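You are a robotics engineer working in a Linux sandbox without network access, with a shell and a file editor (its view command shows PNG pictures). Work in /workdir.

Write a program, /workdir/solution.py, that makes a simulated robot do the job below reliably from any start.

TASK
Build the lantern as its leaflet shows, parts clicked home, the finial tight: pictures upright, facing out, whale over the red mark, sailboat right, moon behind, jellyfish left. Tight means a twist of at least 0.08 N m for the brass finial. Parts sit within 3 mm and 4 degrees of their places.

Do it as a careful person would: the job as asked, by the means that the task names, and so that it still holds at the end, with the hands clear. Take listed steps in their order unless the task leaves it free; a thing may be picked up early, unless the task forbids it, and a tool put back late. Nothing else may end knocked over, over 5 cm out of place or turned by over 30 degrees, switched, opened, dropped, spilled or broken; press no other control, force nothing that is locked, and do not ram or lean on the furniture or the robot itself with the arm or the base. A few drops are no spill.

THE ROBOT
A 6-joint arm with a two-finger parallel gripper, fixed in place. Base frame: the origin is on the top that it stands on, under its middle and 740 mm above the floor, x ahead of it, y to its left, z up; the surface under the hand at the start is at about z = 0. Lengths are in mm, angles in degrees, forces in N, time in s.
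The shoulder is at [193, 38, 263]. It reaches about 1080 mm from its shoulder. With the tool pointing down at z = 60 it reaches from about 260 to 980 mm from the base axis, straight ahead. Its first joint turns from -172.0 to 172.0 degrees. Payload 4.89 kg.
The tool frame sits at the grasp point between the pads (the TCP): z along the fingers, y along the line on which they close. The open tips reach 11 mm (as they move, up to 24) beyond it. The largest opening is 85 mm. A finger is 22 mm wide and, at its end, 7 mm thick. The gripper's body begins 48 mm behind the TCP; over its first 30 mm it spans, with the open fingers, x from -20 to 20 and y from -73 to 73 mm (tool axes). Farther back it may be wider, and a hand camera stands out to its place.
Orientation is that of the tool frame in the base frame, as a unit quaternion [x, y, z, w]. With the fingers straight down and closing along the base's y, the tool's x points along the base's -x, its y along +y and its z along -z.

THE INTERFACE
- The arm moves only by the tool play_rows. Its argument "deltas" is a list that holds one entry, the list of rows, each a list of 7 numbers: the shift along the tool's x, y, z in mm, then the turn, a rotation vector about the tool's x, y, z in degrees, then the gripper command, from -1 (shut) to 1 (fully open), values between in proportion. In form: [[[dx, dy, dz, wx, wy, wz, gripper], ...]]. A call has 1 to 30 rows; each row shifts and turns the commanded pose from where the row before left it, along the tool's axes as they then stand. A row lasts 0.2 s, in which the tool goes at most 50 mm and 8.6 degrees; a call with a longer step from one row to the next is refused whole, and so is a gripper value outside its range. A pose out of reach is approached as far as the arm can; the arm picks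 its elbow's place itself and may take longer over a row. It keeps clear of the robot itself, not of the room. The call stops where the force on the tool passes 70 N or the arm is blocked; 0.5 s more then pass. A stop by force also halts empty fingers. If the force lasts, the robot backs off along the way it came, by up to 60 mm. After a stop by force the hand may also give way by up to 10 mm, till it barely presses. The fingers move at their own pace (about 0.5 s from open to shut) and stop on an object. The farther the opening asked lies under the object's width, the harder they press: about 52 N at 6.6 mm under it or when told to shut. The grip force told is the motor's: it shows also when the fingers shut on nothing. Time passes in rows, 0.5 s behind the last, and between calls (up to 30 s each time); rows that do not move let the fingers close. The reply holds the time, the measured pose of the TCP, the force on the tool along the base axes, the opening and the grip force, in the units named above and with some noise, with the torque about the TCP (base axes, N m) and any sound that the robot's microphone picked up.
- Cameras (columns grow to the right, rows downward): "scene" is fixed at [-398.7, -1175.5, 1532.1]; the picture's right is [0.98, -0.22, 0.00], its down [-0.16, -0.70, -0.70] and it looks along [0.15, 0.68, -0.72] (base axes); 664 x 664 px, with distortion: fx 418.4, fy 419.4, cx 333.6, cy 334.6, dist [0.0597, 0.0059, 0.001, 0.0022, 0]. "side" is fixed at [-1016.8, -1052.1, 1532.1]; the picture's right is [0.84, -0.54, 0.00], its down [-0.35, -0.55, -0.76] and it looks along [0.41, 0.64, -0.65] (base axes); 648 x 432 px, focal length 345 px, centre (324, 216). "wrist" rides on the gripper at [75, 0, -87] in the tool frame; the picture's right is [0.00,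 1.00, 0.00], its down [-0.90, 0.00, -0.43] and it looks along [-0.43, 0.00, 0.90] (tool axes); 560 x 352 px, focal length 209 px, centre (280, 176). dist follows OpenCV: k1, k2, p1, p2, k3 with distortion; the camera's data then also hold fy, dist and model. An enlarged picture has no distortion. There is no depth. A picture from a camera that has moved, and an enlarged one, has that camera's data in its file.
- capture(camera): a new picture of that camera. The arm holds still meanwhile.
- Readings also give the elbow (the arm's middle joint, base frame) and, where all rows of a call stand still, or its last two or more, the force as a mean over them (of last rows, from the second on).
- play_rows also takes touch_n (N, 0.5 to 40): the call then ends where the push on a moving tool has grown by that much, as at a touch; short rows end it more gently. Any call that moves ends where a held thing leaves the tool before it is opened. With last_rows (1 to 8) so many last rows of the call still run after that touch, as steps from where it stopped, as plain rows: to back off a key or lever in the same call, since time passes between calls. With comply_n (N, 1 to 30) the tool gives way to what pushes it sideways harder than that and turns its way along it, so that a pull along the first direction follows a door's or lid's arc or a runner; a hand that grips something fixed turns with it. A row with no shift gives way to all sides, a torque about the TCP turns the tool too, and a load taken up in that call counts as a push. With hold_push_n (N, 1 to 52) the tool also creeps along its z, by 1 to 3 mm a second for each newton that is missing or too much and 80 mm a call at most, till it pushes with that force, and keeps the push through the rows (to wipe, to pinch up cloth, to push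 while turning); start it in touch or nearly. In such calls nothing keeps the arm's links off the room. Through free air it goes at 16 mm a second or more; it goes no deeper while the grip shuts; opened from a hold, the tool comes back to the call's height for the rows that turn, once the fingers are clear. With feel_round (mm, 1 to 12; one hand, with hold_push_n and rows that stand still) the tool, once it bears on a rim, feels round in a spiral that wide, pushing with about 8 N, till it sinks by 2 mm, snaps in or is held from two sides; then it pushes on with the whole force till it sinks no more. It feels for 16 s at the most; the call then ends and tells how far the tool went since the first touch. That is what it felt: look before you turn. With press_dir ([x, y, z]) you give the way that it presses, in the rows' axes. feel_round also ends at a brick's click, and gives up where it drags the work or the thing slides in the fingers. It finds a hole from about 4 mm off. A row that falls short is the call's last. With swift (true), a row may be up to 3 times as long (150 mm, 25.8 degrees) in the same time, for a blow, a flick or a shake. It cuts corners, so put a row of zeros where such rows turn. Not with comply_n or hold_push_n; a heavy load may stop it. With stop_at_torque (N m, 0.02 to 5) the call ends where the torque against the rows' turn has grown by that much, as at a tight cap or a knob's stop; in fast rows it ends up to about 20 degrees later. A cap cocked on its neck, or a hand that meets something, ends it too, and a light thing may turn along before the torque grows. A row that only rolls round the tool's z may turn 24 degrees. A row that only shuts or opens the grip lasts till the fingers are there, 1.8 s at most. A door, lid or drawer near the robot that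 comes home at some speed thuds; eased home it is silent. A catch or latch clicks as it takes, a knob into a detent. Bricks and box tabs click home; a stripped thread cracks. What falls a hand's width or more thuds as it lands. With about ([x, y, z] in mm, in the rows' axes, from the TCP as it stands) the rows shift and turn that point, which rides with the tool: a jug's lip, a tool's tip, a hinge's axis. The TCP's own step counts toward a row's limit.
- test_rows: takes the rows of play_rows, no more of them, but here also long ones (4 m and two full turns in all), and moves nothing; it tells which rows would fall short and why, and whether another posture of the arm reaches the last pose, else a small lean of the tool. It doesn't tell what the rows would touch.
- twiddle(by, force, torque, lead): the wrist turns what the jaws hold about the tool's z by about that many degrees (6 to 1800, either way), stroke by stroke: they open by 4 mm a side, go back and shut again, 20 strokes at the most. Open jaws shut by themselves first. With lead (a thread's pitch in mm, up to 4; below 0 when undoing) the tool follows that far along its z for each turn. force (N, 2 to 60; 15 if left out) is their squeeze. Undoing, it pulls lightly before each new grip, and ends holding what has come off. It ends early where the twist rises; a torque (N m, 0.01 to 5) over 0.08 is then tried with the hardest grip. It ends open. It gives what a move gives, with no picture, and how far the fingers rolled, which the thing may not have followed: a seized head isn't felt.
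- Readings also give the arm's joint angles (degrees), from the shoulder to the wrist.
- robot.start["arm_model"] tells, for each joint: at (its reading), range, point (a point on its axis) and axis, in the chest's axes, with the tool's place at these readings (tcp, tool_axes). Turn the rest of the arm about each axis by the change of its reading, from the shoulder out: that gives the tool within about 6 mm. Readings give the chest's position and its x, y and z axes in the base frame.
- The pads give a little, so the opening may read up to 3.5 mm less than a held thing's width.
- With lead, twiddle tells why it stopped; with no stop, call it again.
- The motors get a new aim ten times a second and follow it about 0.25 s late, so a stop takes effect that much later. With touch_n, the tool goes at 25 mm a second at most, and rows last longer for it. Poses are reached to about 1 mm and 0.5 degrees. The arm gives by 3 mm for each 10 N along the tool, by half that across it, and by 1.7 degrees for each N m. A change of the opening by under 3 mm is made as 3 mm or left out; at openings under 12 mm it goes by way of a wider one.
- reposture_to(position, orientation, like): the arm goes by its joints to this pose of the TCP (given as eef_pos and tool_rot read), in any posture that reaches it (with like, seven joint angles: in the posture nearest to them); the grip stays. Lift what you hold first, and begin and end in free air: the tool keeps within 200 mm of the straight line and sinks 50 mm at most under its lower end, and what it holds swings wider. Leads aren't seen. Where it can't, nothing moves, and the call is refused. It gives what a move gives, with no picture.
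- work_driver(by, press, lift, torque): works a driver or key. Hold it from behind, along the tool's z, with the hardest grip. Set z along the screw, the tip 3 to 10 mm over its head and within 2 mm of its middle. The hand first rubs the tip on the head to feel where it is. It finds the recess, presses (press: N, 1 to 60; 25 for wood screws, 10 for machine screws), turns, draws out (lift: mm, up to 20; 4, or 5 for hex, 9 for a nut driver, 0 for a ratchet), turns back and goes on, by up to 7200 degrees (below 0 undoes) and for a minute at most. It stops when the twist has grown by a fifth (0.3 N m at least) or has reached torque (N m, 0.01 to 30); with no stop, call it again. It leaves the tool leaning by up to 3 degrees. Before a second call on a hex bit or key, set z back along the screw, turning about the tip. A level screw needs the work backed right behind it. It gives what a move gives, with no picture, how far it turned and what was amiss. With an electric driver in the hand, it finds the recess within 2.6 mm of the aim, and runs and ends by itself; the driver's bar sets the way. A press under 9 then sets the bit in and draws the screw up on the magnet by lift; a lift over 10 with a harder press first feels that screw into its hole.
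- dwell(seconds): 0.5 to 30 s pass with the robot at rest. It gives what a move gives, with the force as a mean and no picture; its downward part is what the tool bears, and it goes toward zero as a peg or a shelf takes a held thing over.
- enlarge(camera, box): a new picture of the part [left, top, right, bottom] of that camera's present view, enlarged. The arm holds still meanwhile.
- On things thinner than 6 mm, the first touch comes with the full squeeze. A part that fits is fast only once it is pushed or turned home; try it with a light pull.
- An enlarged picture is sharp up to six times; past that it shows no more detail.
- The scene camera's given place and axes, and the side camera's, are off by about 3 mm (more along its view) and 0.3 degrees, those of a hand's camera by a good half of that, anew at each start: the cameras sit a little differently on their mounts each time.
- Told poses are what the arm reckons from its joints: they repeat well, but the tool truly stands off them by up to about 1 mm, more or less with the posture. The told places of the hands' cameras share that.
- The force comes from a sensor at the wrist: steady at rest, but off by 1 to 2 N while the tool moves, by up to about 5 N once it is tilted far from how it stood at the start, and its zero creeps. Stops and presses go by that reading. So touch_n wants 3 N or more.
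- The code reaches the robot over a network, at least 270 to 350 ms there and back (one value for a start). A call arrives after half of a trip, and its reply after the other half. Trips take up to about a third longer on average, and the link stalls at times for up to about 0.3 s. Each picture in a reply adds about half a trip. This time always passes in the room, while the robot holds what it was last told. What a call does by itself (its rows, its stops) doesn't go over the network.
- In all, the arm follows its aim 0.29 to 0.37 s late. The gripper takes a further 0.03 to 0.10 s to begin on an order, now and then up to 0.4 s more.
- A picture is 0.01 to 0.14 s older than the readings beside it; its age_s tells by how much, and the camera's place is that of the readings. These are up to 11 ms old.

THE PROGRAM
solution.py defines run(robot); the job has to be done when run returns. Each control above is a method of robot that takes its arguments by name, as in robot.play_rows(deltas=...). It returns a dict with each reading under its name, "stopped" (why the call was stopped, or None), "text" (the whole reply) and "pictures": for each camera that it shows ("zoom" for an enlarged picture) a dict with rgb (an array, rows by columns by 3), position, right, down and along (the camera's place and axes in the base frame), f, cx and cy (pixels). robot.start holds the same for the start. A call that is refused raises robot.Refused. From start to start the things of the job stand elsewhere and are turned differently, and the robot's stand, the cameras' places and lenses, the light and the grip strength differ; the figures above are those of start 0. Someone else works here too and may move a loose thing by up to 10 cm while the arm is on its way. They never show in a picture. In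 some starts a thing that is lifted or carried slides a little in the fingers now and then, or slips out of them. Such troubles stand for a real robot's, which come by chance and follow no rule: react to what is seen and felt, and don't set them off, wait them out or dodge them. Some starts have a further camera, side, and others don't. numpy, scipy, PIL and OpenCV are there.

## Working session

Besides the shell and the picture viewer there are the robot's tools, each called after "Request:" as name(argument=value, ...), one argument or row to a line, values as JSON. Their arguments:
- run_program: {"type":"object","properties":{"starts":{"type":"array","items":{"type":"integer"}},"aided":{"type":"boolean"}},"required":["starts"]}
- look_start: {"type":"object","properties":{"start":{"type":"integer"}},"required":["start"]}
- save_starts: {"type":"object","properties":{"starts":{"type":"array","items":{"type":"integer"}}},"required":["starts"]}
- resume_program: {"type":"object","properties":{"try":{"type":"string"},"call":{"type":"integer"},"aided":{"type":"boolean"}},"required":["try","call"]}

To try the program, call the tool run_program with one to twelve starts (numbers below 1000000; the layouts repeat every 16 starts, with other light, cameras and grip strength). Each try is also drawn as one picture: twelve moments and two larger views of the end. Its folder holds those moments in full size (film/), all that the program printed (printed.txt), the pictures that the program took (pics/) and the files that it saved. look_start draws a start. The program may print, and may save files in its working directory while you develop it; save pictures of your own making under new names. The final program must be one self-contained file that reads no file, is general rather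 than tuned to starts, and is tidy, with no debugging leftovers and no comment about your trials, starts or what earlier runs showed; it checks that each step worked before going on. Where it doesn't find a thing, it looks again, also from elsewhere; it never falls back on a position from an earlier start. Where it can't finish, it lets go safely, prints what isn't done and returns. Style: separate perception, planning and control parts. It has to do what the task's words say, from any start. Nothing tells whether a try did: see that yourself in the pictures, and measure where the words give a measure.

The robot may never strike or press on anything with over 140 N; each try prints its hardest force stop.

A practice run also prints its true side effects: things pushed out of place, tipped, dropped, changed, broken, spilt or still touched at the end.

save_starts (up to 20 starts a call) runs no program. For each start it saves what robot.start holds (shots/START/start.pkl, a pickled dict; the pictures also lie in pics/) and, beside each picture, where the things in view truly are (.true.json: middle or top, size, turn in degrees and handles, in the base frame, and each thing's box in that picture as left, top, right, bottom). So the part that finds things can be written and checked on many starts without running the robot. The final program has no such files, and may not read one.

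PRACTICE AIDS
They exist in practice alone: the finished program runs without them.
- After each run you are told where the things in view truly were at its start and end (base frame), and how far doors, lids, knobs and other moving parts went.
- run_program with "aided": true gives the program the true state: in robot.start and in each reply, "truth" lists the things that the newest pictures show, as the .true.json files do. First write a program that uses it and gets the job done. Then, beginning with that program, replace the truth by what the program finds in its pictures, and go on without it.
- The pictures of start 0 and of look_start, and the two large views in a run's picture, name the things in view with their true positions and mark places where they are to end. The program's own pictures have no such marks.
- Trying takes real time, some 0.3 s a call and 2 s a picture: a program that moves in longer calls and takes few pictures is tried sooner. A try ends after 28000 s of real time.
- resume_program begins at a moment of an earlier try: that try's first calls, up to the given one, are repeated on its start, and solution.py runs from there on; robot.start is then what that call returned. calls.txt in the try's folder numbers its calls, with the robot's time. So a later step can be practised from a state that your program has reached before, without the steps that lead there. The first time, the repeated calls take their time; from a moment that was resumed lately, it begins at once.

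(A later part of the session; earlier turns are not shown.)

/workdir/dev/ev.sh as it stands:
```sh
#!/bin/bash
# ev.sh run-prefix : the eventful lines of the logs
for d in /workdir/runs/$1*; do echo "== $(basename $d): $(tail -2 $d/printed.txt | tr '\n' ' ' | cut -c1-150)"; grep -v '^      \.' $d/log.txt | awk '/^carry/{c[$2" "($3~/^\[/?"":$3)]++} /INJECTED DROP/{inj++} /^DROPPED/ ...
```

Request:
run_program(
  starts=[113,114,115,116,117,118],
  aided=true,
)

```text
start 113: the program ran to its end; ended at 1446 s after 615 calls; force stops 0; side effects: none; picture: runs/030_start113/film.png
truly, at the start (base frame, mm): whale panel middle [200.0, -255.0, 53.0], turned -90.0 degrees; sailboat panel middle [310.0, -365.0, 53.0], turned -90.0 degrees; moon panel middle [200.0, -365.0, 53.0], turned -90.0 degrees; jellyfish panel middle [310.0, -255.0, 53.0], turned -90.0 degrees; lantern top frame middle [323.0, -620.0, 24.0], turned -90.0 degrees; led puck middle [225.0, -605.0, 21.0], turned -90.0 degrees; grooved post middle [307.0, -712.0, 63.0], turned -90.0 degrees; grooved post middle [307.0, -758.0, 63.0], turned -90.0 degrees; grooved post middle [353.0, -712.0, 63.0], turned -90.0 degrees; grooved post middle [353.0, -758.0, 63.0], turned -90.0 degrees; lantern roof middle [210.0, -722.0, 40.0], turned -90.0 degrees; brass finial middle [164.0, -622.0, 21.0], turned 14.0 degrees; lantern base middle [235.0, -490.0, 18.0], turned -90.0 degrees; slotted jig plate middle [265.0, -490.0, 12.0], turned -90.0 degrees; lantern leaflet middle [525.0, -443.0, 133.0], turned -89.0 degrees
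truly, at the end (base frame, mm): whale panel middle [194.0, -489.0, 71.0], turned -92.0 degrees; sailboat panel middle [234.0, -531.0, 71.0], turned -1.0 degrees; moon panel middle [276.0, -491.0, 71.0], turned 88.0 degrees; jellyfish panel middle [236.0, -449.0, 71.0], turned 179.0 degrees; lantern top frame middle [235.0, -490.0, 121.0], turned -91.0 degrees; led puck middle [235.0, -490.0, 28.0], turned -91.0 degrees; grooved post middle [195.0, -448.0, 70.0], turned 179.0 degrees; grooved post middle [193.0, -530.0, 70.0], turned -92.0 degrees; grooved post middle [277.0, -450.0, 70.0], turned -91.0 degrees; grooved post middle [275.0, -532.0, 70.0], turned -91.0 degrees; lantern roof middle [235.0, -490.0, 149.0], turned -91.0 degrees; brass finial middle [235.0, -490.0, 181.0], turned 23.0 degrees; lantern base middle [235.0, -490.0, 18.0], turned -91.0 degrees; slotted jig plate middle [265.0, -490.0, 12.0], turned -90.0 degrees; lantern leaflet middle [525.0, -443.0, 133.0], turned -89.0 degrees
The post 3 left the fingers; looking for it.
The sailboat panel left the fingers; looking for it.
The jellyfish panel left the fingers; looking for it.
The top frame left the fingers; looking for it.
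The finial left the fingers; looking for it.
The lantern is built.

start 114: the program ran to its end; ended at 1841 s after 815 calls; force stops 0; side effects: none; picture: runs/030_start114/film.png
truly, at the start (base frame, mm): whale panel middle [200.0, -255.0, 53.0], turned -90.0 degrees; sailboat panel middle [310.0, -365.0, 53.0], turned -90.0 degrees; moon panel middle [200.0, -365.0, 53.0], turned -90.0 degrees; jellyfish panel middle [310.0, -255.0, 53.0], turned -90.0 degrees; lantern top frame middle [323.0, -620.0, 24.0], turned -90.0 degrees; led puck middle [134.0, -490.0, 17.0], turned 54.0 degrees; grooved post middle [307.0, -712.0, 63.0], turned -90.0 degrees; grooved post middle [307.0, -758.0, 63.0], turned -90.0 degrees; grooved post middle [353.0, -712.0, 63.0], turned -90.0 degrees; grooved post middle [353.0, -758.0, 63.0], turned -90.0 degrees; lantern roof middle [132.0, -765.0, 38.0], turned -14.0 degrees; brass finial middle [238.0, -602.0, 21.0], turned -92.0 degrees; lantern base middle [235.0, -490.0, 18.0], turned -90.0 degrees; slotted jig plate middle [265.0, -490.0, 12.0], turned -90.0 degrees; lantern leaflet middle [528.0, -408.0, 133.0], turned -97.0 degrees
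truly, at the end (base frame, mm): whale panel middle [194.0, -489.0, 71.0], turned -92.0 degrees; sailboat panel middle [234.0, -531.0, 71.0], turned -2.0 degrees; moon panel middle [276.0, -491.0, 71.0], turned 88.0 degrees; jellyfish panel middle [236.0, -449.0, 71.0], turned 178.0 degrees; lantern top frame middle [235.0, -490.0, 121.0], turned -91.0 degrees; led puck middle [235.0, -490.0, 28.0], turned 52.0 degrees; grooved post middle [195.0, -448.0, 70.0], turned -91.0 degrees; grooved post middle [193.0, -530.0, 70.0], turned -91.0 degrees; grooved post middle [277.0, -450.0, 70.0], turned -91.0 degrees; grooved post middle [275.0, -532.0, 70.0], turned -91.0 degrees; lantern roof middle [235.0, -490.0, 149.0], turned -1.0 degrees; brass finial middle [235.0, -490.0, 181.0], turned -101.0 degrees; lantern base middle [235.0, -490.0, 18.0], turned -91.0 degrees; slotted jig plate middle [265.0, -490.0, 12.0], turned -90.0 degrees; lantern leaflet middle [528.0, -408.0, 133.0], turned -97.0 degrees
The LED puck left the fingers; looking for it.
The post 2 left the fingers; looking for it.
The post 4 left the fingers; looking for it.
The whale panel left the fingers; looking for it.
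The sailboat panel left the fingers; looking for it.
The jellyfish panel left the fingers; looking for it.
The top frame left the fingers; looking for it.
The finial left the fingers; looking for it.
The lantern is built.

start 115: the program ran to its end; ended at 1659 s after 802 calls; force stops 0; side effects: none; picture: runs/030_start115/film.png
truly, at the start (base frame, mm): whale panel middle [200.0, -255.0, 53.0], turned -90.0 degrees; sailboat panel middle [310.0, -365.0, 53.0], turned -90.0 degrees; moon panel middle [200.0, -365.0, 53.0], turned -90.0 degrees; jellyfish panel middle [310.0, -255.0, 53.0], turned -90.0 degrees; lantern top frame middle [323.0, -620.0, 24.0], turned -90.0 degrees; led puck middle [138.0, -487.0, 19.0], turned 164.0 degrees; grooved post middle [307.0, -712.0, 63.0], turned -90.0 degrees; grooved post middle [307.0, -758.0, 63.0], turned -90.0 degrees; grooved post middle [353.0, -712.0, 63.0], turned -90.0 degrees; grooved post middle [353.0, -758.0, 63.0], turned -90.0 degrees; lantern roof middle [140.0, -803.0, 38.0], turned -121.0 degrees; brass finial middle [127.0, -570.0, 11.0], turned 93.0 degrees; lantern leaflet middle [534.0, -531.0, 133.0], turned -99.0 degrees; slotted jig plate middle [265.0, -490.0, 12.0], turned -90.0 degrees; lantern base middle [235.0, -490.0, 18.0], turned -90.0 degrees
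truly, at the end (base frame, mm): whale panel middle [195.0, -489.0, 71.0], turned 90.0 degrees; sailboat panel middle [310.0, -365.0, 53.0], turned -90.0 degrees; moon panel middle [200.0, -365.0, 53.0], turned -90.0 degrees; jellyfish panel middle [310.0, -255.0, 53.0], turned -90.0 degrees; lantern top frame middle [323.0, -620.0, 24.0], turned -90.0 degrees; led puck middle [236.0, -489.0, 28.0], turned 131.0 degrees; grooved post middle [195.0, -448.0, 70.0], turned -90.0 degrees; grooved post middle [195.0, -530.0, 70.0], turned 179.0 degrees; grooved post middle [277.0, -448.0, 70.0], turned -90.0 degrees; grooved post middle [277.0, -530.0, 70.0], turned -90.0 degrees; lantern roof middle [139.0, -804.0, 37.0], turned -121.0 degrees; brass finial middle [127.0, -570.0, 11.0], turned 93.0 degrees; lantern base middle [236.0, -489.0, 18.0], turned -90.0 degrees; slotted jig plate middle [265.0, -490.0, 12.0], turned -90.0 degrees; lantern leaflet middle [534.0, -531.0, 133.0], turned -99.0 degrees
The LED puck left the fingers; looking for it.
The post 4 left the fingers; looking for it.
The whale panel left the fingers; looking for it.
Stopped: the whale panel could not be put in its place.
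Not done: whale panel, sailboat panel, moon panel, jellyfish panel, top frame, roof, finial

start 116: the program ran to its end; ended at 1358 s after 586 calls; force stops 0; side effects: none; picture: runs/030_start116/film.png
truly, at the start (base frame, mm): whale panel middle [200.0, -255.0, 53.0], turned -90.0 degrees; sailboat panel middle [310.0, -365.0, 53.0], turned -90.0 degrees; moon panel middle [200.0, -365.0, 53.0], turned -90.0 degrees; jellyfish panel middle [310.0, -255.0, 53.0], turned -90.0 degrees; lantern top frame middle [323.0, -620.0, 24.0], turned -90.0 degrees; led puck middle [149.0, -299.0, 21.0], turned -125.0 degrees; grooved post middle [307.0, -712.0, 63.0], turned -90.0 degrees; grooved post middle [307.0, -758.0, 63.0], turned -90.0 degrees; grooved post middle [353.0, -712.0, 63.0], turned -90.0 degrees; grooved post middle [353.0, -758.0, 63.0], turned -90.0 degrees; lantern roof middle [186.0, -787.0, 40.0], turned 106.0 degrees; brass finial middle [113.0, -666.0, 9.0], turned -143.0 degrees; lantern base middle [235.0, -490.0, 18.0], turned -90.0 degrees; slotted jig plate middle [265.0, -490.0, 12.0], turned -90.0 degrees; lantern leaflet middle [529.0, -590.0, 133.0], turned -82.0 degrees
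truly, at the end (base frame, mm): whale panel middle [195.0, -488.0, 71.0], turned -91.0 degrees; sailboat panel middle [234.0, -531.0, 71.0], turned -2.0 degrees; moon panel middle [276.0, -491.0, 71.0], turned 88.0 degrees; jellyfish panel middle [237.0, -449.0, 71.0], turned 179.0 degrees; lantern top frame middle [235.0, -490.0, 121.0], turned -91.0 degrees; led puck middle [235.0, -490.0, 28.0], turned -127.0 degrees; grooved post middle [195.0, -448.0, 70.0], turned -91.0 degrees; grooved post middle [193.0, -530.0, 70.0], turned -91.0 degrees; grooved post middle [277.0, -450.0, 70.0], turned 179.0 degrees; grooved post middle [275.0, -532.0, 70.0], turned -91.0 degrees; lantern roof middle [235.0, -490.0, 149.0], turned 89.0 degrees; brass finial middle [235.0, -490.0, 181.0], turned -59.0 degrees; lantern base middle [235.0, -490.0, 18.0], turned -91.0 degrees; slotted jig plate middle [265.0, -490.0, 12.0], turned -90.0 degrees; lantern leaflet middle [529.0, -590.0, 133.0], turned -82.0 degrees
The post 1 left the fingers; looking for it.
The whale panel left the fingers; looking for it.
The top frame left the fingers; looking for it.
The finial left the fingers; looking for it.
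The lantern is built.

start 117: the program ran to its end; ended at 1919 s after 895 calls; force stops 0; side effects: none; picture: runs/030_start117/film.png
truly, at the start (base frame, mm): whale panel middle [200.0, -255.0, 53.0], turned -90.0 degrees; sailboat panel middle [310.0, -365.0, 53.0], turned -90.0 degrees; moon panel middle [200.0, -365.0, 53.0], turned -90.0 degrees; jellyfish panel middle [310.0, -255.0, 53.0], turned -90.0 degrees; lantern top frame middle [323.0, -620.0, 24.0], turned -90.0 degrees; led puck middle [139.0, -370.0, 19.0], turned 92.0 degrees; grooved post middle [307.0, -712.0, 63.0], turned -90.0 degrees; grooved post middle [307.0, -758.0, 63.0], turned -90.0 degrees; grooved post middle [353.0, -712.0, 63.0], turned -90.0 degrees; grooved post middle [353.0, -758.0, 63.0], turned -90.0 degrees; lantern roof middle [193.0, -780.0, 40.0], turned -40.0 degrees; brass finial middle [165.0, -588.0, 21.0], turned -105.0 degrees; lantern leaflet middle [513.0, -439.0, 133.0], turned -87.0 degrees; slotted jig plate middle [265.0, -490.0, 12.0], turned -90.0 degrees; lantern base middle [235.0, -490.0, 18.0], turned -90.0 degrees
truly, at the end (base frame, mm): whale panel middle [195.0, -488.0, 71.0], turned -90.0 degrees; sailboat panel middle [236.0, -529.0, 71.0], turned 0.0 degrees; moon panel middle [277.0, -488.0, 71.0], turned 90.0 degrees; jellyfish panel middle [237.0, -447.0, 71.0], turned -180.0 degrees; lantern top frame middle [236.0, -489.0, 121.0], turned -90.0 degrees; led puck middle [236.0, -488.0, 28.0], turned 91.0 degrees; grooved post middle [195.0, -447.0, 70.0], turned -90.0 degrees; grooved post middle [195.0, -529.0, 70.0], turned -90.0 degrees; grooved post middle [277.0, -447.0, 70.0], turned -90.0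 degrees; grooved post middle [277.0, -529.0, 70.0], turned -90.0 degrees; lantern roof middle [236.0, -489.0, 149.0], turned 0.0 degrees; brass finial middle [253.0, -831.0, 11.0], turned -149.0 degrees; lantern base middle [236.0, -488.0, 18.0], turned -90.0 degrees
The sailboat panel left the fingers; looking for it.
The top frame left the fingers; looking for it.
The roof left the fingers; looking for it.
The finial left the fingers; looking for it.
Stopped: the finial could not be put in its place.
Not done: finial

start 118: the program ran to its end; ended at 1730 s after 772 calls; force stops 0; side effects: none; picture: runs/030_start118/film.png
truly, at the start (base frame, mm): whale panel middle [200.0, -255.0, 53.0], turned -90.0 degrees; sailboat panel middle [310.0, -365.0, 53.0], turned -90.0 degrees; moon panel middle [200.0, -365.0, 53.0], turned -90.0 degrees; jellyfish panel middle [310.0, -255.0, 53.0], turned -90.0 degrees; lantern top frame middle [323.0, -620.0, 24.0], turned -90.0 degrees; led puck middle [225.0, -605.0, 21.0], turned -90.0 degrees; grooved post middle [307.0, -712.0, 63.0], turned -90.0 degrees; grooved post middle [307.0, -758.0, 63.0], turned -90.0 degrees; grooved post middle [353.0, -712.0, 63.0], turned -90.0 degrees; grooved post middle [353.0, -758.0, 63.0], turned -90.0 degrees; lantern roof middle [205.0, -779.0, 40.0], turned -38.0 degrees; brass finial middle [97.0, -585.0, 9.0], turned -176.0 degrees; lantern base middle [235.0, -490.0, 18.0], turned -90.0 degrees; slotted jig plate middle [265.0, -490.0, 12.0], turned -90.0 degrees
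truly, at the end (base frame, mm): whale panel middle [194.0, -489.0, 71.0], turned -91.0 degrees; sailboat panel middle [234.0, -531.0, 71.0], turned -1.0 degrees; moon panel middle [276.0, -490.0, 71.0], turned 89.0 degrees; jellyfish panel middle [236.0, -449.0, 71.0], turned 179.0 degrees; lantern top frame middle [235.0, -489.0, 121.0], turned -91.0 degrees; led puck middle [235.0, -490.0, 28.0], turned -91.0 degrees; grooved post middle [195.0, -448.0, 70.0], turned -91.0 degrees; grooved post middle [194.0, -530.0, 70.0], turned -1.0 degrees; grooved post middle [277.0, -450.0, 70.0], turned -89.0 degrees; grooved post middle [276.0, -532.0, 70.0], turned -91.0 degrees; lantern roof middle [235.0, -489.0, 149.0], turned -1.0 degrees; brass finial middle [235.0, -489.0, 181.0], turned -8.0 degrees; lantern base middle [235.0, -490.0, 18.0], turned -91.0 degrees; slotted jig plate middle [265.0, -490.0, 12.0], turned -90.0 degrees; lantern leaflet middle [557.0, -449.0, 133.0], turned -88.0 degrees
The post 1 left the fingers; looking for it.
The post 4 left the fingers; looking for it.
The whale panel left the fingers; looking for it.
The jellyfish panel left the fingers; looking for it.
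The top frame left the fingers; looking for it.
The top frame left the fingers; looking for it.
The finial left the fingers; looking for it.
The lantern is built.
```

```bash
cd /workdir/dev; cp final_v1.py ../solution.py; ./ev.sh 030
```

```text
== 030_start113: The finial left the fingers; looking for it. The lantern is built. 
   drops 5 injected 5 searches 5 | carries post 3:4 jellyfish panel:2 top frame:2 sailboat panel:2 finial :2
== 030_start114: The finial left the fingers; looking for it. The lantern is built. 
   TROUBLE sailboat panel the fingers did not get hold of the sailboat panel
   drag sailboat panel <97.9 -541.9 27.5 lean0 roll-100> (-12.50 21.65 0.00)
   TROUBLE finial the finial is no longer where it was
   examine finial 0.00 [244.4 -612.2 21.1 y0.0 t0.0] guess [206.8 -619.7 21.6 y-10.5 t0.0]
   drops 8 injected 8 searches 9 | carries post 4:4 jellyfish panel:2 top frame:2 whale panel:2 sailboat panel:4 LED puck:3 finial :5
== 030_start115: Stopped: the whale panel could not be put in its place. Not done: whale panel, sailboat panel, moon panel, jellyfish panel, top frame, roof, finial 
   drops 3 injected 3 searches 3 | carries post 4:2 whale panel:24 LED puck:3
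== 030_start116: The finial left the fingers; looking for it. The lantern is built. 
   drops 4 injected 4 searches 4 | carries post 1:3 top frame:2 whale panel:2 finial :4
== 030_start117: Stopped: the finial could not be put in its place. Not done: finial 
   TROUBLE finial a move fell short: stopped in row 5: the arm was blocked (forearm on something outside); the commanded pose is now the measur
   TROUBLE finial a move fell short: stopped in row 4: the arm was blocked (forearm on something outside); the commanded pose is now the measur
   TROUBLE finial a move fell short: stopped in row 5: the arm was blocked (forearm on something outside); the commanded pose is now the measur
   TROUBLE finial a move fell short: stopped in row 2: the arm was blocked (forearm on something outside); the commanded pose is now the measur
   TROUBLE finial a move fell short: stopped in row 4: the arm was blocked (forearm on something outside); the commanded pose is now the measur
   TROUBLE finial a move fell short: stopped in row 5: the arm was blocked (forearm on something outside); the commanded pose is now the measur
   TROUBLE finial a move fell short: stopped in row 4: the arm was blocked (forearm on something outside); the commanded pose is now the measur
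   TROUBLE finial a move fell short: stopped in row 2: the arm was blocked (forearm on something outside); the commanded pose is now the measur
   TROUBLE finial a move fell short: stopped in row 5: the arm was blocked (forearm on something outside); the commanded pose is now the measur
   TROUBLE finial a move fell short: stopped in row 2: the arm was blocked (forearm on something outside); the commanded pose is now the measur
   TROUBLE finial a move fell short: stopped in row 5: the arm was blocked (forearm on something outside); the commanded pose is now the measur
   TROUBLE finial a move fell short: stopped in row 5: the arm was blocked (forearm on something outside); the commanded pose is now the measur
   TROUBLE finial a move fell short: stopped in row 4: the arm was blocked (forearm on something outside); the commanded pose is now the measur
   TROUBLE finial a move fell short: stopped in row 2: the arm was blocked (forearm on something outside); the commanded pose is now the measur
   TROUBLE finial a move fell short: stopped in row 2: the arm was blocked (forearm on something outside); the commanded pose is now the measur
   TROUBLE finial a move fell short: stopped in row 6: the arm was blocked (forearm on something outside); the commanded pose is now the measur
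   TROUBLE finial a move fell short: stopped in row 6: the arm was blocked (forearm on something outside); the commanded pose is now the measur
   TROUBLE finial a move fell short: stopped in row 5: the arm was blocked (forearm on something outside); the commanded pose is now the measur
   TROUBLE finial a move fell short: stopped in row 5: the arm was blocked (forearm on something outside); the commanded pose is now the measur
   TROUBLE finial a move fell short: stopped in row 5: the arm was blocked (forearm on something outside); the commanded pose is now the measur
   TROUBLE finial a move fell short: stopped in row 2: the arm was blocked (forearm on something outside); the commanded pose is now the measur
   TROUBLE finial a move fell short: stopped in row 6: the arm was blocked (forearm on something outside); the commanded pose is now the measur
   drops 4 injected 4 searches 6 | carries roof :2 top frame:2 sailboat panel:4 LED puck:2 finial :24
== 030_start118: The finial left the fingers; looking for it. The lantern is built. 
   examine whale panel 0.49 [195.3 -305.4 60.2 y12.2 t88.5] guess [194.6 -309.7 65.2 y179.0 t90.1]
   drag top frame <272.3 -562.4 111.0 lean0 roll53> (25.00 0.00 0.00)
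   examine top frame 0.15 [291.5 -533.1 117.9 y84.2 t15.0] guess [311.3 -534.0 126.1 y75.6 t0.0]
   drag top frame <265.0 -570.6 107.3 lean0 roll-128> (25.00 0.00 0.00)
   examine top frame 0.05 [331.6 -535.3 126.1 y-14.0 t0.0] guess [303.6 -542.7 43.9 y6.7 t0.0]
   drops 7 injected 6 searches 9 | carries post 1:2 post 4:2 jellyfish panel:2 top frame:4 whale panel:2 finial :6
```

```bash
cd /workdir/runs/030_start115; grep -v '^      \.' log.txt | awk '/whale/{f=1} f' | cut -c1-190 | head -150
```

```text
   truth whale panel [200.0, -255.0, 53.0] -90.00 0 # 32
read 0.90 whale
STEP whale panel error 234.72 0.20
carry whale panel [194.1 -488.3 70.9 y-179.9 t0.0] tool <194.1 -488.3 116.0 lean0 roll-0>
pick whale panel 0.87 [199.9 -254.4 53.5 y-179.8 t0.1] tool <200.0 -254.4 98.6 lean0 roll1> 21
   truth whale panel [200.0, -255.0, 53.0] -90.00 0 # 33
INJECTED DROP at <198.7 -297.0 224.1 lean0 roll1>
TROUBLE whale panel Dropped
DROPPED whale panel [197.9 -339.9 179.6 y-179.7 t0.4]
   truth whale panel [250.0, -111.0, 2.0] 91.00 90 # 34
search whale panel 0.82 [248.6 -114.1 20.6 y-26.1 t88.0] 0.68 [249.6 -112.3 1.6 y1.2 t90.0] 0.70 [249.5 -109.8 1.6 y1.3 t90.0]
examine whale panel 0.86 [249.3 -110.0 2.0 y1.3 t90.0] guess [248.6 -114.1 20.6 y-26.1 t88.0]
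   truth whale panel [250.0, -111.0, 2.0] 91.00 90 # 35
read 0.86 whale
STEP whale panel error 388.48 179.11
carry whale panel [184.9 -618.6 10.5 y30.0 t90.0] tool <165.2 -630.0 26.7 lean27 roll-116>
pick whale panel 0.87 [249.4 -110.2 2.1 y1.3 t90.0] tool <226.5 -110.5 18.2 lean27 roll-46> 85
   truth whale panel [250.0, -111.0, 2.0] 91.00 90 # 36
hold 0.90 [186.2 -618.9 25.4 y29.8 t89.8] (-67.57 -0.08 -15.33) prior (-66.94 0.00 -14.92) (-0.06 -0.02 0.11)
   truth whale panel [186.0, -620.0, 26.0] 120.00 89 # 37
lower (0, 0) (0.44 -0.18 2.49)
sink -0.91 stopped in row 9: th
examine whale panel 0.83 [185.1 -618.8 10.6 y29.7 t90.0] guess [185.2 -618.8 9.7 y29.9 t89.8]
   truth whale panel [185.0, -620.0, 11.0] 120.00 90 # 38
read 0.89 whale
STEP whale panel error 144.06 159.13
carry whale panel [194.1 -488.3 105.9 y0.1 t0.0] tool <210.5 -488.3 148.9 lean54 roll-55>
pick whale panel 0.95 [185.2 -618.8 10.5 y29.7 t90.0] tool <147.9 -640.1 27.0 lean36 roll-140> 85
   truth whale panel [185.0, -620.0, 11.0] 120.00 90 # 39
hold 0.91 [193.5 -487.7 180.3 y0.0 t0.4] (-61.11 0.94 64.34) prior (-59.98 0.00 63.89) (-0.21 0.09 -0.21)
   truth whale panel [193.0, -489.0, 181.0] 90.00 1 # 40
support base 0.86 [235.4 -488.2 17.9 y0.1 t0.0] by (0.33 0.10 -0.00)
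lower (0, 0) (-0.01 0.00 64.05)
sink 46.52 
sink -4.75 
put whale panel -4.75 0
support base 0.56 [235.0 -488.4 18.0 y0.1 t0.0] by (-0.38 -0.22 0.01)
examine whale panel 0.89 [194.6 -488.5 71.7 y-179.9 t0.0] guess [193.4 -489.0 70.9 y0.0 t0.2]
   truth whale panel [195.0, -490.0, 71.0] 90.00 0 # 41
read 0.84 whale
STEP whale panel error 0.95 179.99
carry whale panel [194.0 -488.5 106.0 y0.1 t0.0] tool <194.0 -488.5 151.0 lean0 roll-0>
pick whale panel 0.87 [194.5 -488.7 71.9 y0.1 t0.1] tool <194.6 -488.5 116.8 lean0 roll-0> 21
   truth whale panel [195.0, -490.0, 71.0] 90.00 0 # 42
hold 0.84 [193.7 -489.5 180.1 y0.2 t0.2] (-0.41 0.03 88.88) prior (0.35 0.00 88.35) (0.09 -0.00 -0.04)
   truth whale panel [194.0, -490.0, 180.0] 90.00 0 # 43
support base 0.76 [235.7 -488.6 18.0 y0.2 t0.0] by (0.67 -0.24 0.00)
lower (0, 0) (-0.42 0.15 63.87)
sink 46.17 
sink -4.03 
put whale panel -4.03 0
support base 0.57 [235.6 -488.8 18.0 y0.1 t0.0] by (-0.11 -0.11 0.01)
examine whale panel 0.84 [194.9 -488.8 71.6 y-179.8 t0.0] guess [194.5 -488.7 71.0 y0.2 t0.1]
   truth whale panel [195.0, -489.0, 71.0] 90.00 0 # 44
read 0.76 whale
STEP whale panel error 0.70 179.90
carry whale panel [194.6 -488.9 106.0 y0.1 t0.0] tool <194.6 -488.9 151.0 lean0 roll-0>
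pick whale panel 0.82 [194.9 -488.7 71.6 y0.2 t0.1] tool <194.9 -488.8 116.6 lean0 roll-0> 21
   truth whale panel [195.0, -489.0, 71.0] 90.00 0 # 45
hold 0.78 [194.5 -488.7 180.6 y0.2 t0.2] (0.14 0.04 89.12) prior (0.23 0.00 88.71) (0.06 0.01 -0.03)
   truth whale panel [195.0, -489.0, 181.0] 90.00 0 # 46
support base 0.76 [235.4 -488.5 18.0 y0.0 t0.0] by (-0.14 0.22 0.00)
lower (0, 0) (0.25 -0.09 64.52)
sink 46.62 
sink -5.48 
put whale panel -5.48 0
support base 0.53 [235.7 -488.5 18.0 y0.1 t0.0] by (0.26 0.03 0.01)
examine whale panel 0.84 [194.6 -488.8 71.7 y179.6 t0.2] guess [194.7 -488.6 71.0 y0.2 t0.1]
   truth whale panel [195.0, -489.0, 71.0] 90.00 0 # 47
read 0.77 whale
STEP whale panel error 0.78 179.54
carry whale panel [194.7 -488.6 106.0 y0.1 t0.0] tool <194.7 -488.6 151.0 lean0 roll0>
pick whale panel 0.85 [194.4 -488.7 71.7 y-0.4 t0.2] tool <194.6 -488.9 116.7 lean0 roll0> 21
   truth whale panel [195.0, -489.0, 71.0] 90.00 0 # 48
hold 0.85 [194.9 -489.1 180.5 y0.3 t0.4] (0.02 0.12 89.96) prior (0.66 0.00 89.39) (0.02 -0.03 -0.06)
   truth whale panel [195.0, -489.0, 180.0] 90.00 0 # 49
support base 0.78 [235.5 -488.6 18.0 y0.1 t0.0] by (-0.16 -0.06 -0.00)
lower (0, 0) (0.26 -0.44 63.67)
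sink 47.07 
sink -5.03 
put whale panel -5.03 0
support base 0.51 [235.6 -488.5 18.0 y0.0 t0.0] by (0.05 0.10 0.01)
examine whale panel 0.83 [194.9 -488.6 71.6 y-179.8 t0.2] guess [194.7 -488.2 71.0 y0.2 t0.2]
   truth whale panel [195.0, -489.0, 71.0] 90.00 0 # 50
read 0.78 whale
STEP whale panel error 0.71 179.88
carry whale panel [194.6 -488.5 106.0 y0.0 t0.0] tool <194.6 -488.5 151.0 lean0 roll0>
pick whale panel 0.88 [194.8 -488.5 71.6 y0.2 t0.2] tool <194.8 -488.8 116.6 lean0 roll-0> 21
   truth whale panel [195.0, -489.0, 71.0] 90.00 0 # 51
hold 0.79 [194.8 -488.6 180.1 y0.3 t0.5] (0.17 0.03 89.53) prior (0.85 0.00 89.09) (0.08 -0.01 -0.03)
   truth whale panel [195.0, -489.0, 180.0] 90.00 0 # 52
support base 0.75 [235.6 -488.5 18.0 y0.1 t0.0] by (-0.03 0.01 -0.00)
lower (0, 0) (-0.40 0.21 63.99)
sink 45.59 
sink -4.81 
put whale panel -4.81 0
support base 0.54 [235.7 -488.5 18.0 y0.0 t0.0] by (0.09 -0.01 0.01)
examine whale panel 0.84 [195.0 -488.8 71.5 y180.0 t0.0] guess [194.1 -488.7 71.0 y0.4 t0.3]
   truth whale panel [195.0, -489.0, 71.0] 90.00 0 # 53
read 0.78 whale
STEP whale panel error 0.67 179.93
carry whale panel [194.7 -488.5 106.0 y0.0 t0.0] tool <194.7 -488.5 151.0 lean0 roll0>
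pick whale panel 0.88 [194.8 -488.6 71.5 y-0.1 t0.1] tool <195.0 -488.8 116.5 lean0 roll0> 21
   truth whale panel [195.0, -489.0, 71.0] 90.00 0 # 54
hold 0.84 [194.4 -488.7 180.4 y0.4 t0.6] (-0.67 0.11 89.82) prior (-0.23 0.00 89.31) (0.03 0.10 -0.03)
   truth whale panel [195.0, -489.0, 181.0] 90.00 1 # 55
support base 0.77 [235.4 -488.2 18.0 y0.1 t0.0] by (-0.21 0.29 -0.00)
lower (0, 0) (-0.28 0.21 64.20)
sink 46.60 
sink -5.90 
put whale panel -5.90 0
support base 0.61 [235.6 -488.6 18.0 y0.0 t0.0] by (0.19 -0.40 0.01)
examine whale panel 0.81 [194.7 -488.4 71.6 y179.8 t0.0] guess [194.4 -489.0 71.0 y0.4 t0.5]
   truth whale panel [195.0, -489.0, 71.0] 90.00 0 # 56
read 0.85 whale
STEP whale panel error 0.59 179.78
carry whale panel [194.6 -488.6 106.0 y0.0 t0.0] tool <194.6 -488.6 151.0 lean0 roll0>
pick whale panel 0.89 [194.8 -488.2 71.6 y-0.2 t0.1] tool <194.7 -488.4 116.6 lean0 roll0> 21
   truth whale panel [195.0, -489.0, 71.0] 90.00 0 # 57
hold 0.76 [194.7 -488.5 180.3 y0.0 t0.4] (-0.67 0.05 89.38) prior (-0.27 0.00 88.81) (0.05 0.10 -0.03)
   truth whale panel [195.0, -489.0, 181.0] 90.00 0 # 58
support base 0.76 [235.5 -488.4 18.0 y-0.0 t0.0] by (-0.14 0.19 -0.00)
lower (0, 0) (0.49 -0.21 64.22)
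sink 46.42 
sink -5.48 
put whale panel -5.48 0
support base 0.47 [235.6 -488.4 18.0 y-0.0 t0.0] by (0.10 -0.05 0.01)
examine whale panel 0.85 [194.7 -488.4 71.7 y-179.6 t0.0] guess [194.7 -488.7 71.0 y-0.1 t0.4]
   truth whale panel [195.0, -489.0, 71.0] 90.00 0 # 59
read 0.76 whale
STEP whale panel error 0.67 179.57
carry whale panel [194.6 -488.4 106.0 y-0.0 t0.0] tool <194.6 -488.5 151.0 lean0 roll0>
pick whale panel 0.89 [194.4 -488.2 71.7 y0.4 t0.1] tool <194.7 -488.4 116.7 lean0 roll-0> 21
   truth whale panel [195.0, -489.0, 71.0] 90.00 0 # 60
hold 0.85 [194.2 -489.0 180.4 y0.3 t0.3] (0.06 0.10 89.77) prior (0.48 0.00 89.19) (0.04 0.10 -0.06)
   truth whale panel [194.0, -489.0, 180.0] 90.00 0 # 61
support base 0.76 [235.6 -488.3 18.0 y0.0 t0.0] by (-0.04 0.17 0.00)
lower (0, 0) (-0.00 -0.30 63.92)
sink 46.52 
sink -5.48 
put whale panel -5.48 0
support base 0.66 [235.6 -488.4 18.0 y0.0 t0.0] by (0.10 -0.14 0.01)
examine whale panel 0.81 [194.6 -488.5 71.7 y-179.8 t0.2] guess [194.6 -488.2 71.0 y0.2 t0.1]
   truth whale panel [195.0, -489.0, 71.0] 90.00 0 # 62
read 0.75 whale
STEP whale panel error 0.66 179.86
carry whale panel [194.6 -488.5 106.0 y0.0 t0.0] tool <194.6 -488.5 151.0 lean0 roll0>
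pick whale panel 0.88 [194.6 -488.4 71.7 y0.2 t0.2] tool <194.6 -488.6 116.7 lean0 roll-0> 21
   truth whale panel [195.0, -489.0, 71.0] 90.00 0 # 63
hold 0.81 [194.3 -488.3 180.2 y0.4 t0.4] (0.04 0.07 89.07) prior (0.56 0.00 88.54) (0.04 0.04 -0.05)
```

```bash
cd /workdir/runs/030_start117; awk '/^INJECTED DROP/{n++} n>=4' log.txt | cut -c1-250 | head -90
```

```text
INJECTED DROP at <225.3 -507.6 222.3 lean0 roll-41>
      . 1121.20 <231.3 -495.5 222.6 lean0 roll-40> (0.45 -0.28 0.09) F [-1.1, -1.7, 0.0] T [0.25, -0.16, 0.0] o 38.00 g 0.00   heard: thud
TROUBLE finial Dropped
DROPPED finial [231.4 -495.6 207.3 y-0.4 t0.1]
      . 1123.00 <231.2 -495.3 292.9 lean0 roll-40> (0.35 -0.08 0.39) F [-1.4, -1.9, -0.4] T [0.28, -0.2, -0.01] o 38.00 g 0.00  
      . 1126.30 <294.2 -569.2 249.7 lean0 roll-80> (0.27 0.06 -0.30) F [-1.0, -1.3, 0.4] T [0.2, -0.1, 0.01] o 85.10 g 0.10  
      .  pic (-0.33 0.07 0.15)
      . 1130.00 <294.3 -421.9 249.8 lean0 roll-77> (0.37 0.13 -0.20) F [-1.0, -2.0, 0.3] T [0.29, -0.14, 0.01] o 85.10 g 0.10  
      .  pic (0.35 0.25 0.30)
      . 1133.70 <166.7 -495.5 250.0 lean0 roll-93> (0.27 0.14 0.00) F [-0.9, -1.5, 0.1] T [0.23, -0.11, 0.01] o 85.10 g 0.10  
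      .  pic (0.45 -0.00 0.20)
search finial
      . 1137.30 <208.8 -569.8 260.0 lean0 roll-89> (-0.13 -0.54 0.00) F [-1.1, -1.5, 0.1] T [0.23, -0.15, 0.02] o 85.10 g 0.00  
      .  pic (0.35 0.35 0.20)
      . 1141.00 <335.9 -495.3 260.5 lean0 roll-75> (-0.53 0.34 0.50) F [-1.1, -2.1, -0.1] T [0.3, -0.16, 0.0] o 85.10 g 0.10  
      .  pic (0.10 0.08 -0.20)
      . 1144.70 <209.2 -422.4 259.9 lean0 roll-88> (0.27 -0.37 -0.10) F [-0.7, -1.6, 0.3] T [0.26, -0.08, 0.0] o 85.10 g 0.00  
      .  pic (0.10 0.35 0.10)
search finial
      . 1148.70 <114.9 -360.0 269.4 lean0 roll-103> (0.04 0.07 -0.60) F [-0.7, -1.6, 0.3] T [0.25, -0.09, 0.01] o 85.10 g 0.20  
      .  pic (0.07 -0.10 0.05)
      . 1152.80 <115.2 -580.1 269.0 lean0 roll-98> (0.29 -0.03 -1.00) F [-1.2, -1.2, 0.1] T [0.2, -0.13, 0.01] o 85.10 g 0.10  
      .  pic (0.17 -0.05 -0.05)
      . 1156.90 <124.7 -800.3 269.2 lean0 roll-95> (-0.27 -0.23 -0.80) F [-1.3, -1.4, 0.1] T [0.22, -0.16, 0.0] o 85.10 g 0.00  
      .  pic (0.07 0.15 -0.05)
   truth brass finial [253.0, -831.0, 11.0] -149.00 85 # 75
search finial 0.56 [255.2 -834.0 11.5 y-17.5 t86.0] 0.56 [255.1 -834.0 11.5 y-17.7 t86.0] 0.64 [252.8 -833.3 12.0 y-0.9 t0.0]
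      . 1169.40 <294.7 -872.5 85.9 lean0 roll-84> (-0.22 0.65 0.07) F [-1.1, -1.8, 0.5] T [0.27, -0.15, 0.02] o 85.10 g 0.10  
      .  pic (0.08 -0.20 -0.05)
      . 1173.90 <301.4 -729.5 56.2 lean0 roll-82> (0.26 0.15 -0.20) F [-1.1, -1.4, 0.4] T [0.2, -0.16, 0.01] o 85.10 g 0.10  
      .  pic (0.07 0.35 0.35)
examine finial 0.88 [252.4 -831.0 11.4 y-23.4 t86.0] guess [255.2 -834.0 11.5 y-17.5 t86.0]
   truth brass finial [253.0, -831.0, 11.0] -149.00 85 # 76
STEP finial error 382.56 85.94
carry finial [264.9 -710.0 21.0 y150.0 t0.0] tool <278.5 -717.8 34.7 lean45 roll-35>
      . 1183.60 <301.2 -729.8 109.4 lean0 roll-82> (-0.04 -0.21 -0.13) F [-0.9, -1.8, -0.3] T [0.27, -0.12, -0.01] o 85.10 g 0.20  
      . 1188.20 <237.4 -794.0 68.0 lean41 roll-16> (-0.53 -2.50 6.06) F [-2.1, -0.2, -1.2] T [-0.09, -0.27, 0.16] o 40.90 g 0.00   the forearm leant on something, up to 31 N hardest press of base, trunk or arm so far: 31 N
      .  pic (-0.75 0.23 0.48)
pick finial 0.84 [252.2 -830.9 11.3 y110.1 t86.0] tool <248.1 -819.2 28.0 lean41 roll-15> 40
   truth brass finial [253.0, -831.0, 11.0] -149.00 85 # 77
      . 1190.70 <238.1 -801.4 64.4 lean42 roll-16> (0.00 0.00 0.00) F [-2.2, -0.2, -1.2] T [-0.09, -0.26, 0.17] o 40.90 g 0.20 stopped in row 5: the arm was blocked (forearm on something   the forearm leant on something, up to 77 N hardest press of b
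TROUBLE finial a move fell short: stopped in row 5: the arm was blocked (forearm on something outside); the commanded pose is now the measured one
      . 1193.30 <238.3 -800.6 107.3 lean41 roll-16> (0.20 0.80 -2.41) F [-1.9, -0.2, -1.8] T [-0.13, -0.26, 0.12] o 40.90 g 0.00   the forearm leant on something, up to 12 N hardest press of base, trunk or arm so far: 77 N stops so far: 1
      . 1197.70 <293.7 -871.8 86.3 lean0 roll-83> (-0.35 0.30 0.52) F [-1.2, -1.8, 0.6] T [0.28, -0.15, 0.02] o 85.10 g 0.00   hardest press of base, trunk or arm so far: 77 N stops so far: 1
      .  pic (0.05 0.03 0.20)
      . 1202.20 <300.4 -728.8 56.3 lean0 roll-82> (0.13 -0.21 -0.06) F [-1.2, -1.8, 0.8] T [0.25, -0.17, 0.01] o 85.10 g 0.00   hardest press of base, trunk or arm so far: 77 N stops so far: 1
      .  pic (0.35 0.13 0.40)
examine finial 0.87 [252.3 -831.1 11.2 y-25.1 t86.0] guess [252.4 -831.0 11.4 y-23.4 t86.0]
   truth brass finial [253.0, -831.0, 11.0] -149.00 85 # 78
STEP finial error 382.81 85.95
carry finial [264.9 -710.0 21.0 y150.0 t0.0] tool <278.5 -717.8 34.7 lean45 roll145>
      . 1213.80 <300.4 -728.8 114.2 lean0 roll-82> (0.08 -0.12 0.07) F [-1.1, -1.4, 0.0] T [0.2, -0.14, 0.0] o 85.10 g 0.00   hardest press of base, trunk or arm so far: 77 N stops so far: 1
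      . 1220.80 <239.3 -789.3 113.8 lean39 roll156> (-0.47 0.38 -0.33) F [-1.7, -0.1, -1.5] T [-0.12, -0.24, 0.11] o 40.10 g 0.10   hardest press of base, trunk or arm so far: 77 N stops so far: 1
      . 1223.30 <237.2 -795.0 69.5 lean42 roll164> (-0.55 -3.29 7.78) F [-2.1, -0.2, -1.4] T [-0.12, -0.26, 0.14] o 40.10 g 0.00   the forearm leant on something, up to 43 N hardest press of base, trunk or arm so far: 77 N stops so far: 1
      .  pic (0.90 1.50 0.47)
pick finial 0.87 [252.3 -830.9 11.0 y110.2 t86.0] tool <248.0 -819.4 27.8 lean41 roll164> 40
   truth brass finial [253.0, -831.0, 11.0] -149.00 85 # 79
      . 1225.70 <238.5 -799.8 65.0 lean42 roll164> (0.00 0.00 0.00) F [-2.5, 0.4, -1.5] T [-0.19, -0.31, 0.16] o 40.10 g 0.00 stopped in row 4: the arm was blocked (forearm on something   the forearm leant on something, up to 77 N hardest press of ba
TROUBLE finial a move fell short: stopped in row 4: the arm was blocked (forearm on something outside); the commanded pose is now the measured one
      . 1228.30 <238.7 -798.9 112.1 lean41 roll164> (0.20 0.90 -2.39) F [-2.4, -0.2, -1.7] T [-0.14, -0.33, 0.17] o 40.10 g 0.10   the forearm leant on something, up to 12 N hardest press of base, trunk or arm so far: 77 N stops so far: 2
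      . 1235.30 <292.1 -869.9 114.5 lean1 roll-75> (-0.10 0.01 0.09) F [-2.0, -1.8, 0.6] T [0.26, -0.26, 0.01] o 84.70 g 0.00   hardest press of base, trunk or arm so far: 77 N stops so far: 2
      . 1237.70 <293.5 -872.0 85.2 lean0 roll-83> (-0.49 0.27 -0.37) F [-1.7, -1.8, 0.7] T [0.27, -0.23, 0.01] o 84.70 g 0.10   hardest press of base, trunk or arm so far: 77 N stops so far: 2
      .  pic (0.22 0.15 0.15)
      . 1242.10 <300.0 -728.7 56.6 lean0 roll-82> (-0.21 0.07 0.46) F [-1.7, -1.5, 0.8] T [0.23, -0.23, 0.01] o 84.70 g 0.10   hardest press of base, trunk or arm so far: 77 N stops so far: 2
      .  pic (0.02 -0.25 0.15)
examine finial 0.86 [252.5 -831.1 11.3 y-36.7 t86.0] guess [252.3 -831.1 11.2 y-25.1 t86.0]
   truth brass finial [253.0, -831.0, 11.0] -149.00 85 # 80
STEP finial error 382.74 85.94
carry finial [264.9 -710.0 21.0 y150.0 t0.0] tool <278.5 -717.8 34.7 lean45 roll-35>
      . 1252.60 <299.9 -729.0 109.7 lean0 roll-82> (-0.22 -0.26 0.18) F [-2.0, -1.8, 0.1] T [0.26, -0.27, -0.01] o 84.70 g 0.10   hardest press of base, trunk or arm so far: 77 N stops so far: 2
      . 1257.20 <237.3 -794.1 67.5 lean41 roll-16> (-0.67 -2.47 5.75) F [-2.2, -0.4, -1.5] T [-0.1, -0.29, 0.18] o 39.50 g 0.10   the forearm leant on something, up to 30 N hardest press of base, trunk or arm so far: 77 N stops so far: 2
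      .  pic (-0.42 0.19 0.28)
pick finial 0.87 [252.1 -831.1 11.1 y110.2 t86.0] tool <248.2 -819.3 27.8 lean41 roll-16> 40
   truth brass finial [253.0, -831.0, 11.0] -149.00 85 # 81
      . 1259.60 <238.6 -801.7 64.3 lean42 roll-16> (0.00 0.00 0.00) F [-2.6, -0.4, -1.2] T [-0.08, -0.32, 0.19] o 39.50 g 0.10 stopped in row 5: the arm was blocked (forearm on something   the forearm leant on something, up to 74 N hardest press of b
TROUBLE finial a move fell short: stopped in row 5: the arm was blocked (forearm on something outside); the commanded pose is now the measured one
      . 1262.20 <238.7 -800.6 107.2 lean42 roll-16> (0.10 1.10 -2.50) F [-2.5, -0.7, -1.6] T [-0.07, -0.32, 0.2] o 39.50 g 0.00   the forearm leant on something, up to 13 N hardest press of base, trunk or arm so far: 77 N stops so far: 3
      . 1266.60 <294.5 -872.5 85.5 lean0 roll-83> (0.31 -0.31 -0.09) F [-1.9, -2.3, 0.7] T [0.35, -0.27, 0.02] o 84.70 g 0.20   hardest press of base, trunk or arm so far: 77 N stops so far: 3
      .  pic (0.10 -0.02 0.30)
      . 1271.10 <300.2 -728.8 56.1 lean0 roll-82> (-0.21 -0.11 -0.06) F [-1.7, -1.9, 0.6] T [0.29, -0.24, -0.01] o 84.70 g 0.00   hardest press of base, trunk or arm so far: 77 N stops so far: 3
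      .  pic (0.30 0.18 0.40)
examine finial 0.86 [252.3 -831.2 11.2 y-31.6 t86.0] guess [252.5 -831.1 11.3 y-36.7 t86.0]
   truth brass finial [253.0, -831.0, 11.0] -149.00 85 # 82
STEP finial error 382.87 85.95
carry finial [264.9 -710.0 21.0 y150.0 t0.0] tool <278.5 -717.8 34.7 lean45 roll-35>
      . 1281.80 <300.2 -728.7 109.6 lean0 roll-82> (-0.12 0.03 0.10) F [-1.7, -1.6, 0.1] T [0.27, -0.23, -0.03] o 84.70 g 0.10   hardest press of base, trunk or arm so far: 77 N stops so far: 3
      . 1286.40 <237.0 -793.8 67.5 lean41 roll-17> (-0.58 -1.98 5.82) F [-2.9, -0.4, -1.0] T [-0.05, -0.36, 0.21] o 40.10 g 0.00   the forearm leant on something, up to 31 N hardest press of base, trunk or arm so far: 77 N stops so far: 3
      .  pic (-0.81 0.24 0.44)
pick finial 0.88 [252.2 -831.1 11.0 y110.5 t86.0] tool <247.9 -819.5 27.7 lean41 roll-16> 40
   truth brass finial [253.0, -831.0, 11.0] -149.00 85 # 83
```

View /workdir/runs/030_start117/film.png

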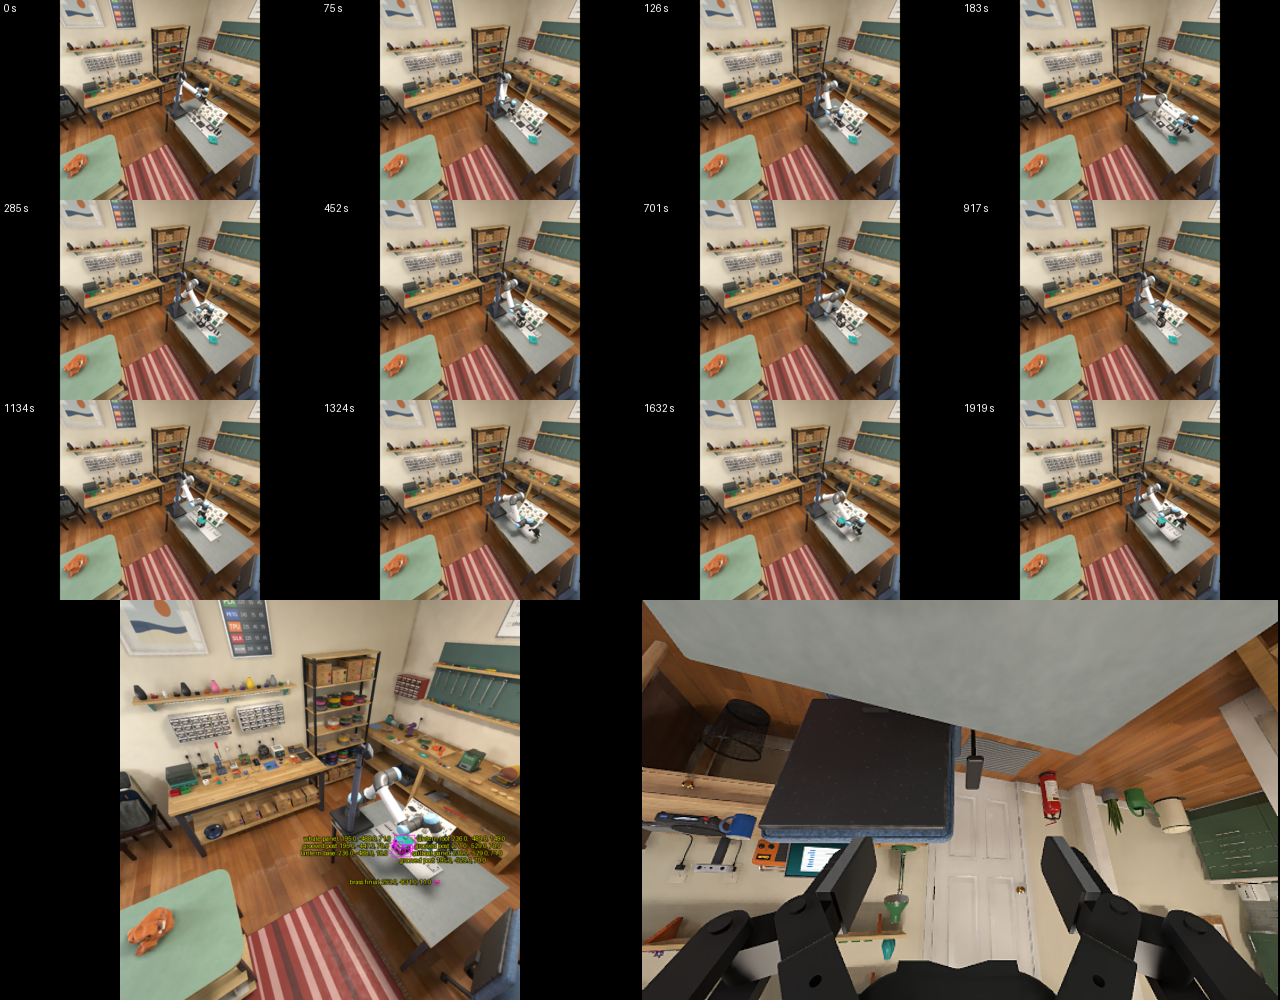

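```bash
cd /workdir/runs/030_start117; ls film; python3 - <<'E'
import cv2,numpy as np,glob
fs=sorted(glob.glob('film/*.png'))[-4:]
ims=[]
for f in fs:
    im=cv2.imread(f); print(f,im.shape)
    s=im.shape[0]/664
    c=im[int(240*s):int(520*s),int(340*s):int(620*s)]
    ims.append(cv2.resize(c,(700,700),interpolation=cv2.INTER_CUBIC))
cv2.imwrite('/tmp/m.png',np.vstack([np.hstack(ims[:2]),np.hstack(ims[2:])]))
E
grep -n "1188\.\|1190\.\|1183\." calls.txt | cut -c1-200; grep -n "WRIST\b" -A8 /workdir/dev/src/b_models.py | head -40; grep -n "class Relief" -A48 /workdir/dev/src/b_models.py
```

```text
00_0s.png
01_75s.png
02_126s.png
03_183s.png
04_285s.png
05_452s.png
06_701s.png
07_917s.png
08_1134s.png
09_1324s.png
10_1632s.png
11_1919s.png
film/08_1134s.png (400, 640, 3)
film/09_1324s.png (400, 640, 3)
film/10_1632s.png (400, 640, 3)
film/11_1919s.png (400, 640, 3)
584:584 1183.6 s play_rows
585:585 1188.2 s play_rows
586:586 1188.6 s enlarge
587:587 1190.7 s play_rows
171:WRIST = [Solid(block(-80, -48, 40, 76)), Solid([circle(-235, 80, 12), circle(-78, 80, 12)]),
172-         Solid(block(-135, -78, 24, 36, (-46, 0))), Solid(block(-122, -76, 66, 32, (68, 0))),
173-         Solid([circle(-310, 120, 12), circle(-180, 120, 12)])]
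174-
175-
176-def tip_depth(opening):
177-    """How far the finger tips lie beyond the TCP."""
178-    return float(np.interp(opening, [0, 22, 42, 60, 73, 85], [24.0, 24.1, 22.2, 18.9, 15.3, 10.7]))
179-
267:class Relief:
268-    """The heights of all that stands on the table, on a raster of 1 mm around a centre."""
269-
270-    SIZE = 1200
271-
272-    def __init__(self, things, centre):
273-        self.origin = np.round(centre[:2]) - self.SIZE // 2
274-        self.exact = np.zeros((self.SIZE, self.SIZE), np.float32)
275-        for thing in things:
276-            for solid in thing.shape.solids:
277-                self._add(solid, thing.T)
278-        self.inner = cv2.erode(self.exact, np.ones((5, 5), np.uint8))
279-        self.close, self.wide = (cv2.dilate(self.exact, np.ones((n, n), np.uint8)) for n in (3, 19))
280-
281-    def _add(self, solid, T):
282-        cells = self._cells(apply(T, solid.corners))
283-        (x0, y0), (x1, y1) = cells.min(0), cells.max(0) + 1
284-        normals = solid.planes[:, :3] @ T[:3, :3].T
285-        rise = np.where(np.abs(normals[:, 2]) < 1e-5, 1e-5, normals[:, 2])
286-        xy = grid(np.arange(x0, x1), np.arange(y0, y1)) + self.origin
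287-        z = (normals @ T[:3, 3] - solid.planes[:, 3] - xy @ normals[:, :2].T) / rise
288-        top, bottom = z[:, rise > 0].min(1), z[:, rise < 0].max(1)
289-        patch = self.exact[x0:x1, y0:y1]
290-        np.maximum(patch, np.where(top >= bottom, top, 0).reshape(patch.shape), out=patch)
291-
292-    def _cells(self, points):
293-        return np.clip(np.round(points[..., :2] - self.origin), 0, self.SIZE - 1).astype(int)
294-
295-    def lack(self, points, margin="close"):
296-        """How far the points have to rise to be clear, with an inner, exact, close or wide margin sideways."""
297-        cells = self._cells(points)
298-        return (getattr(self, margin)[cells[..., 0], cells[..., 1]] - points[..., 2]).max(-1)
```

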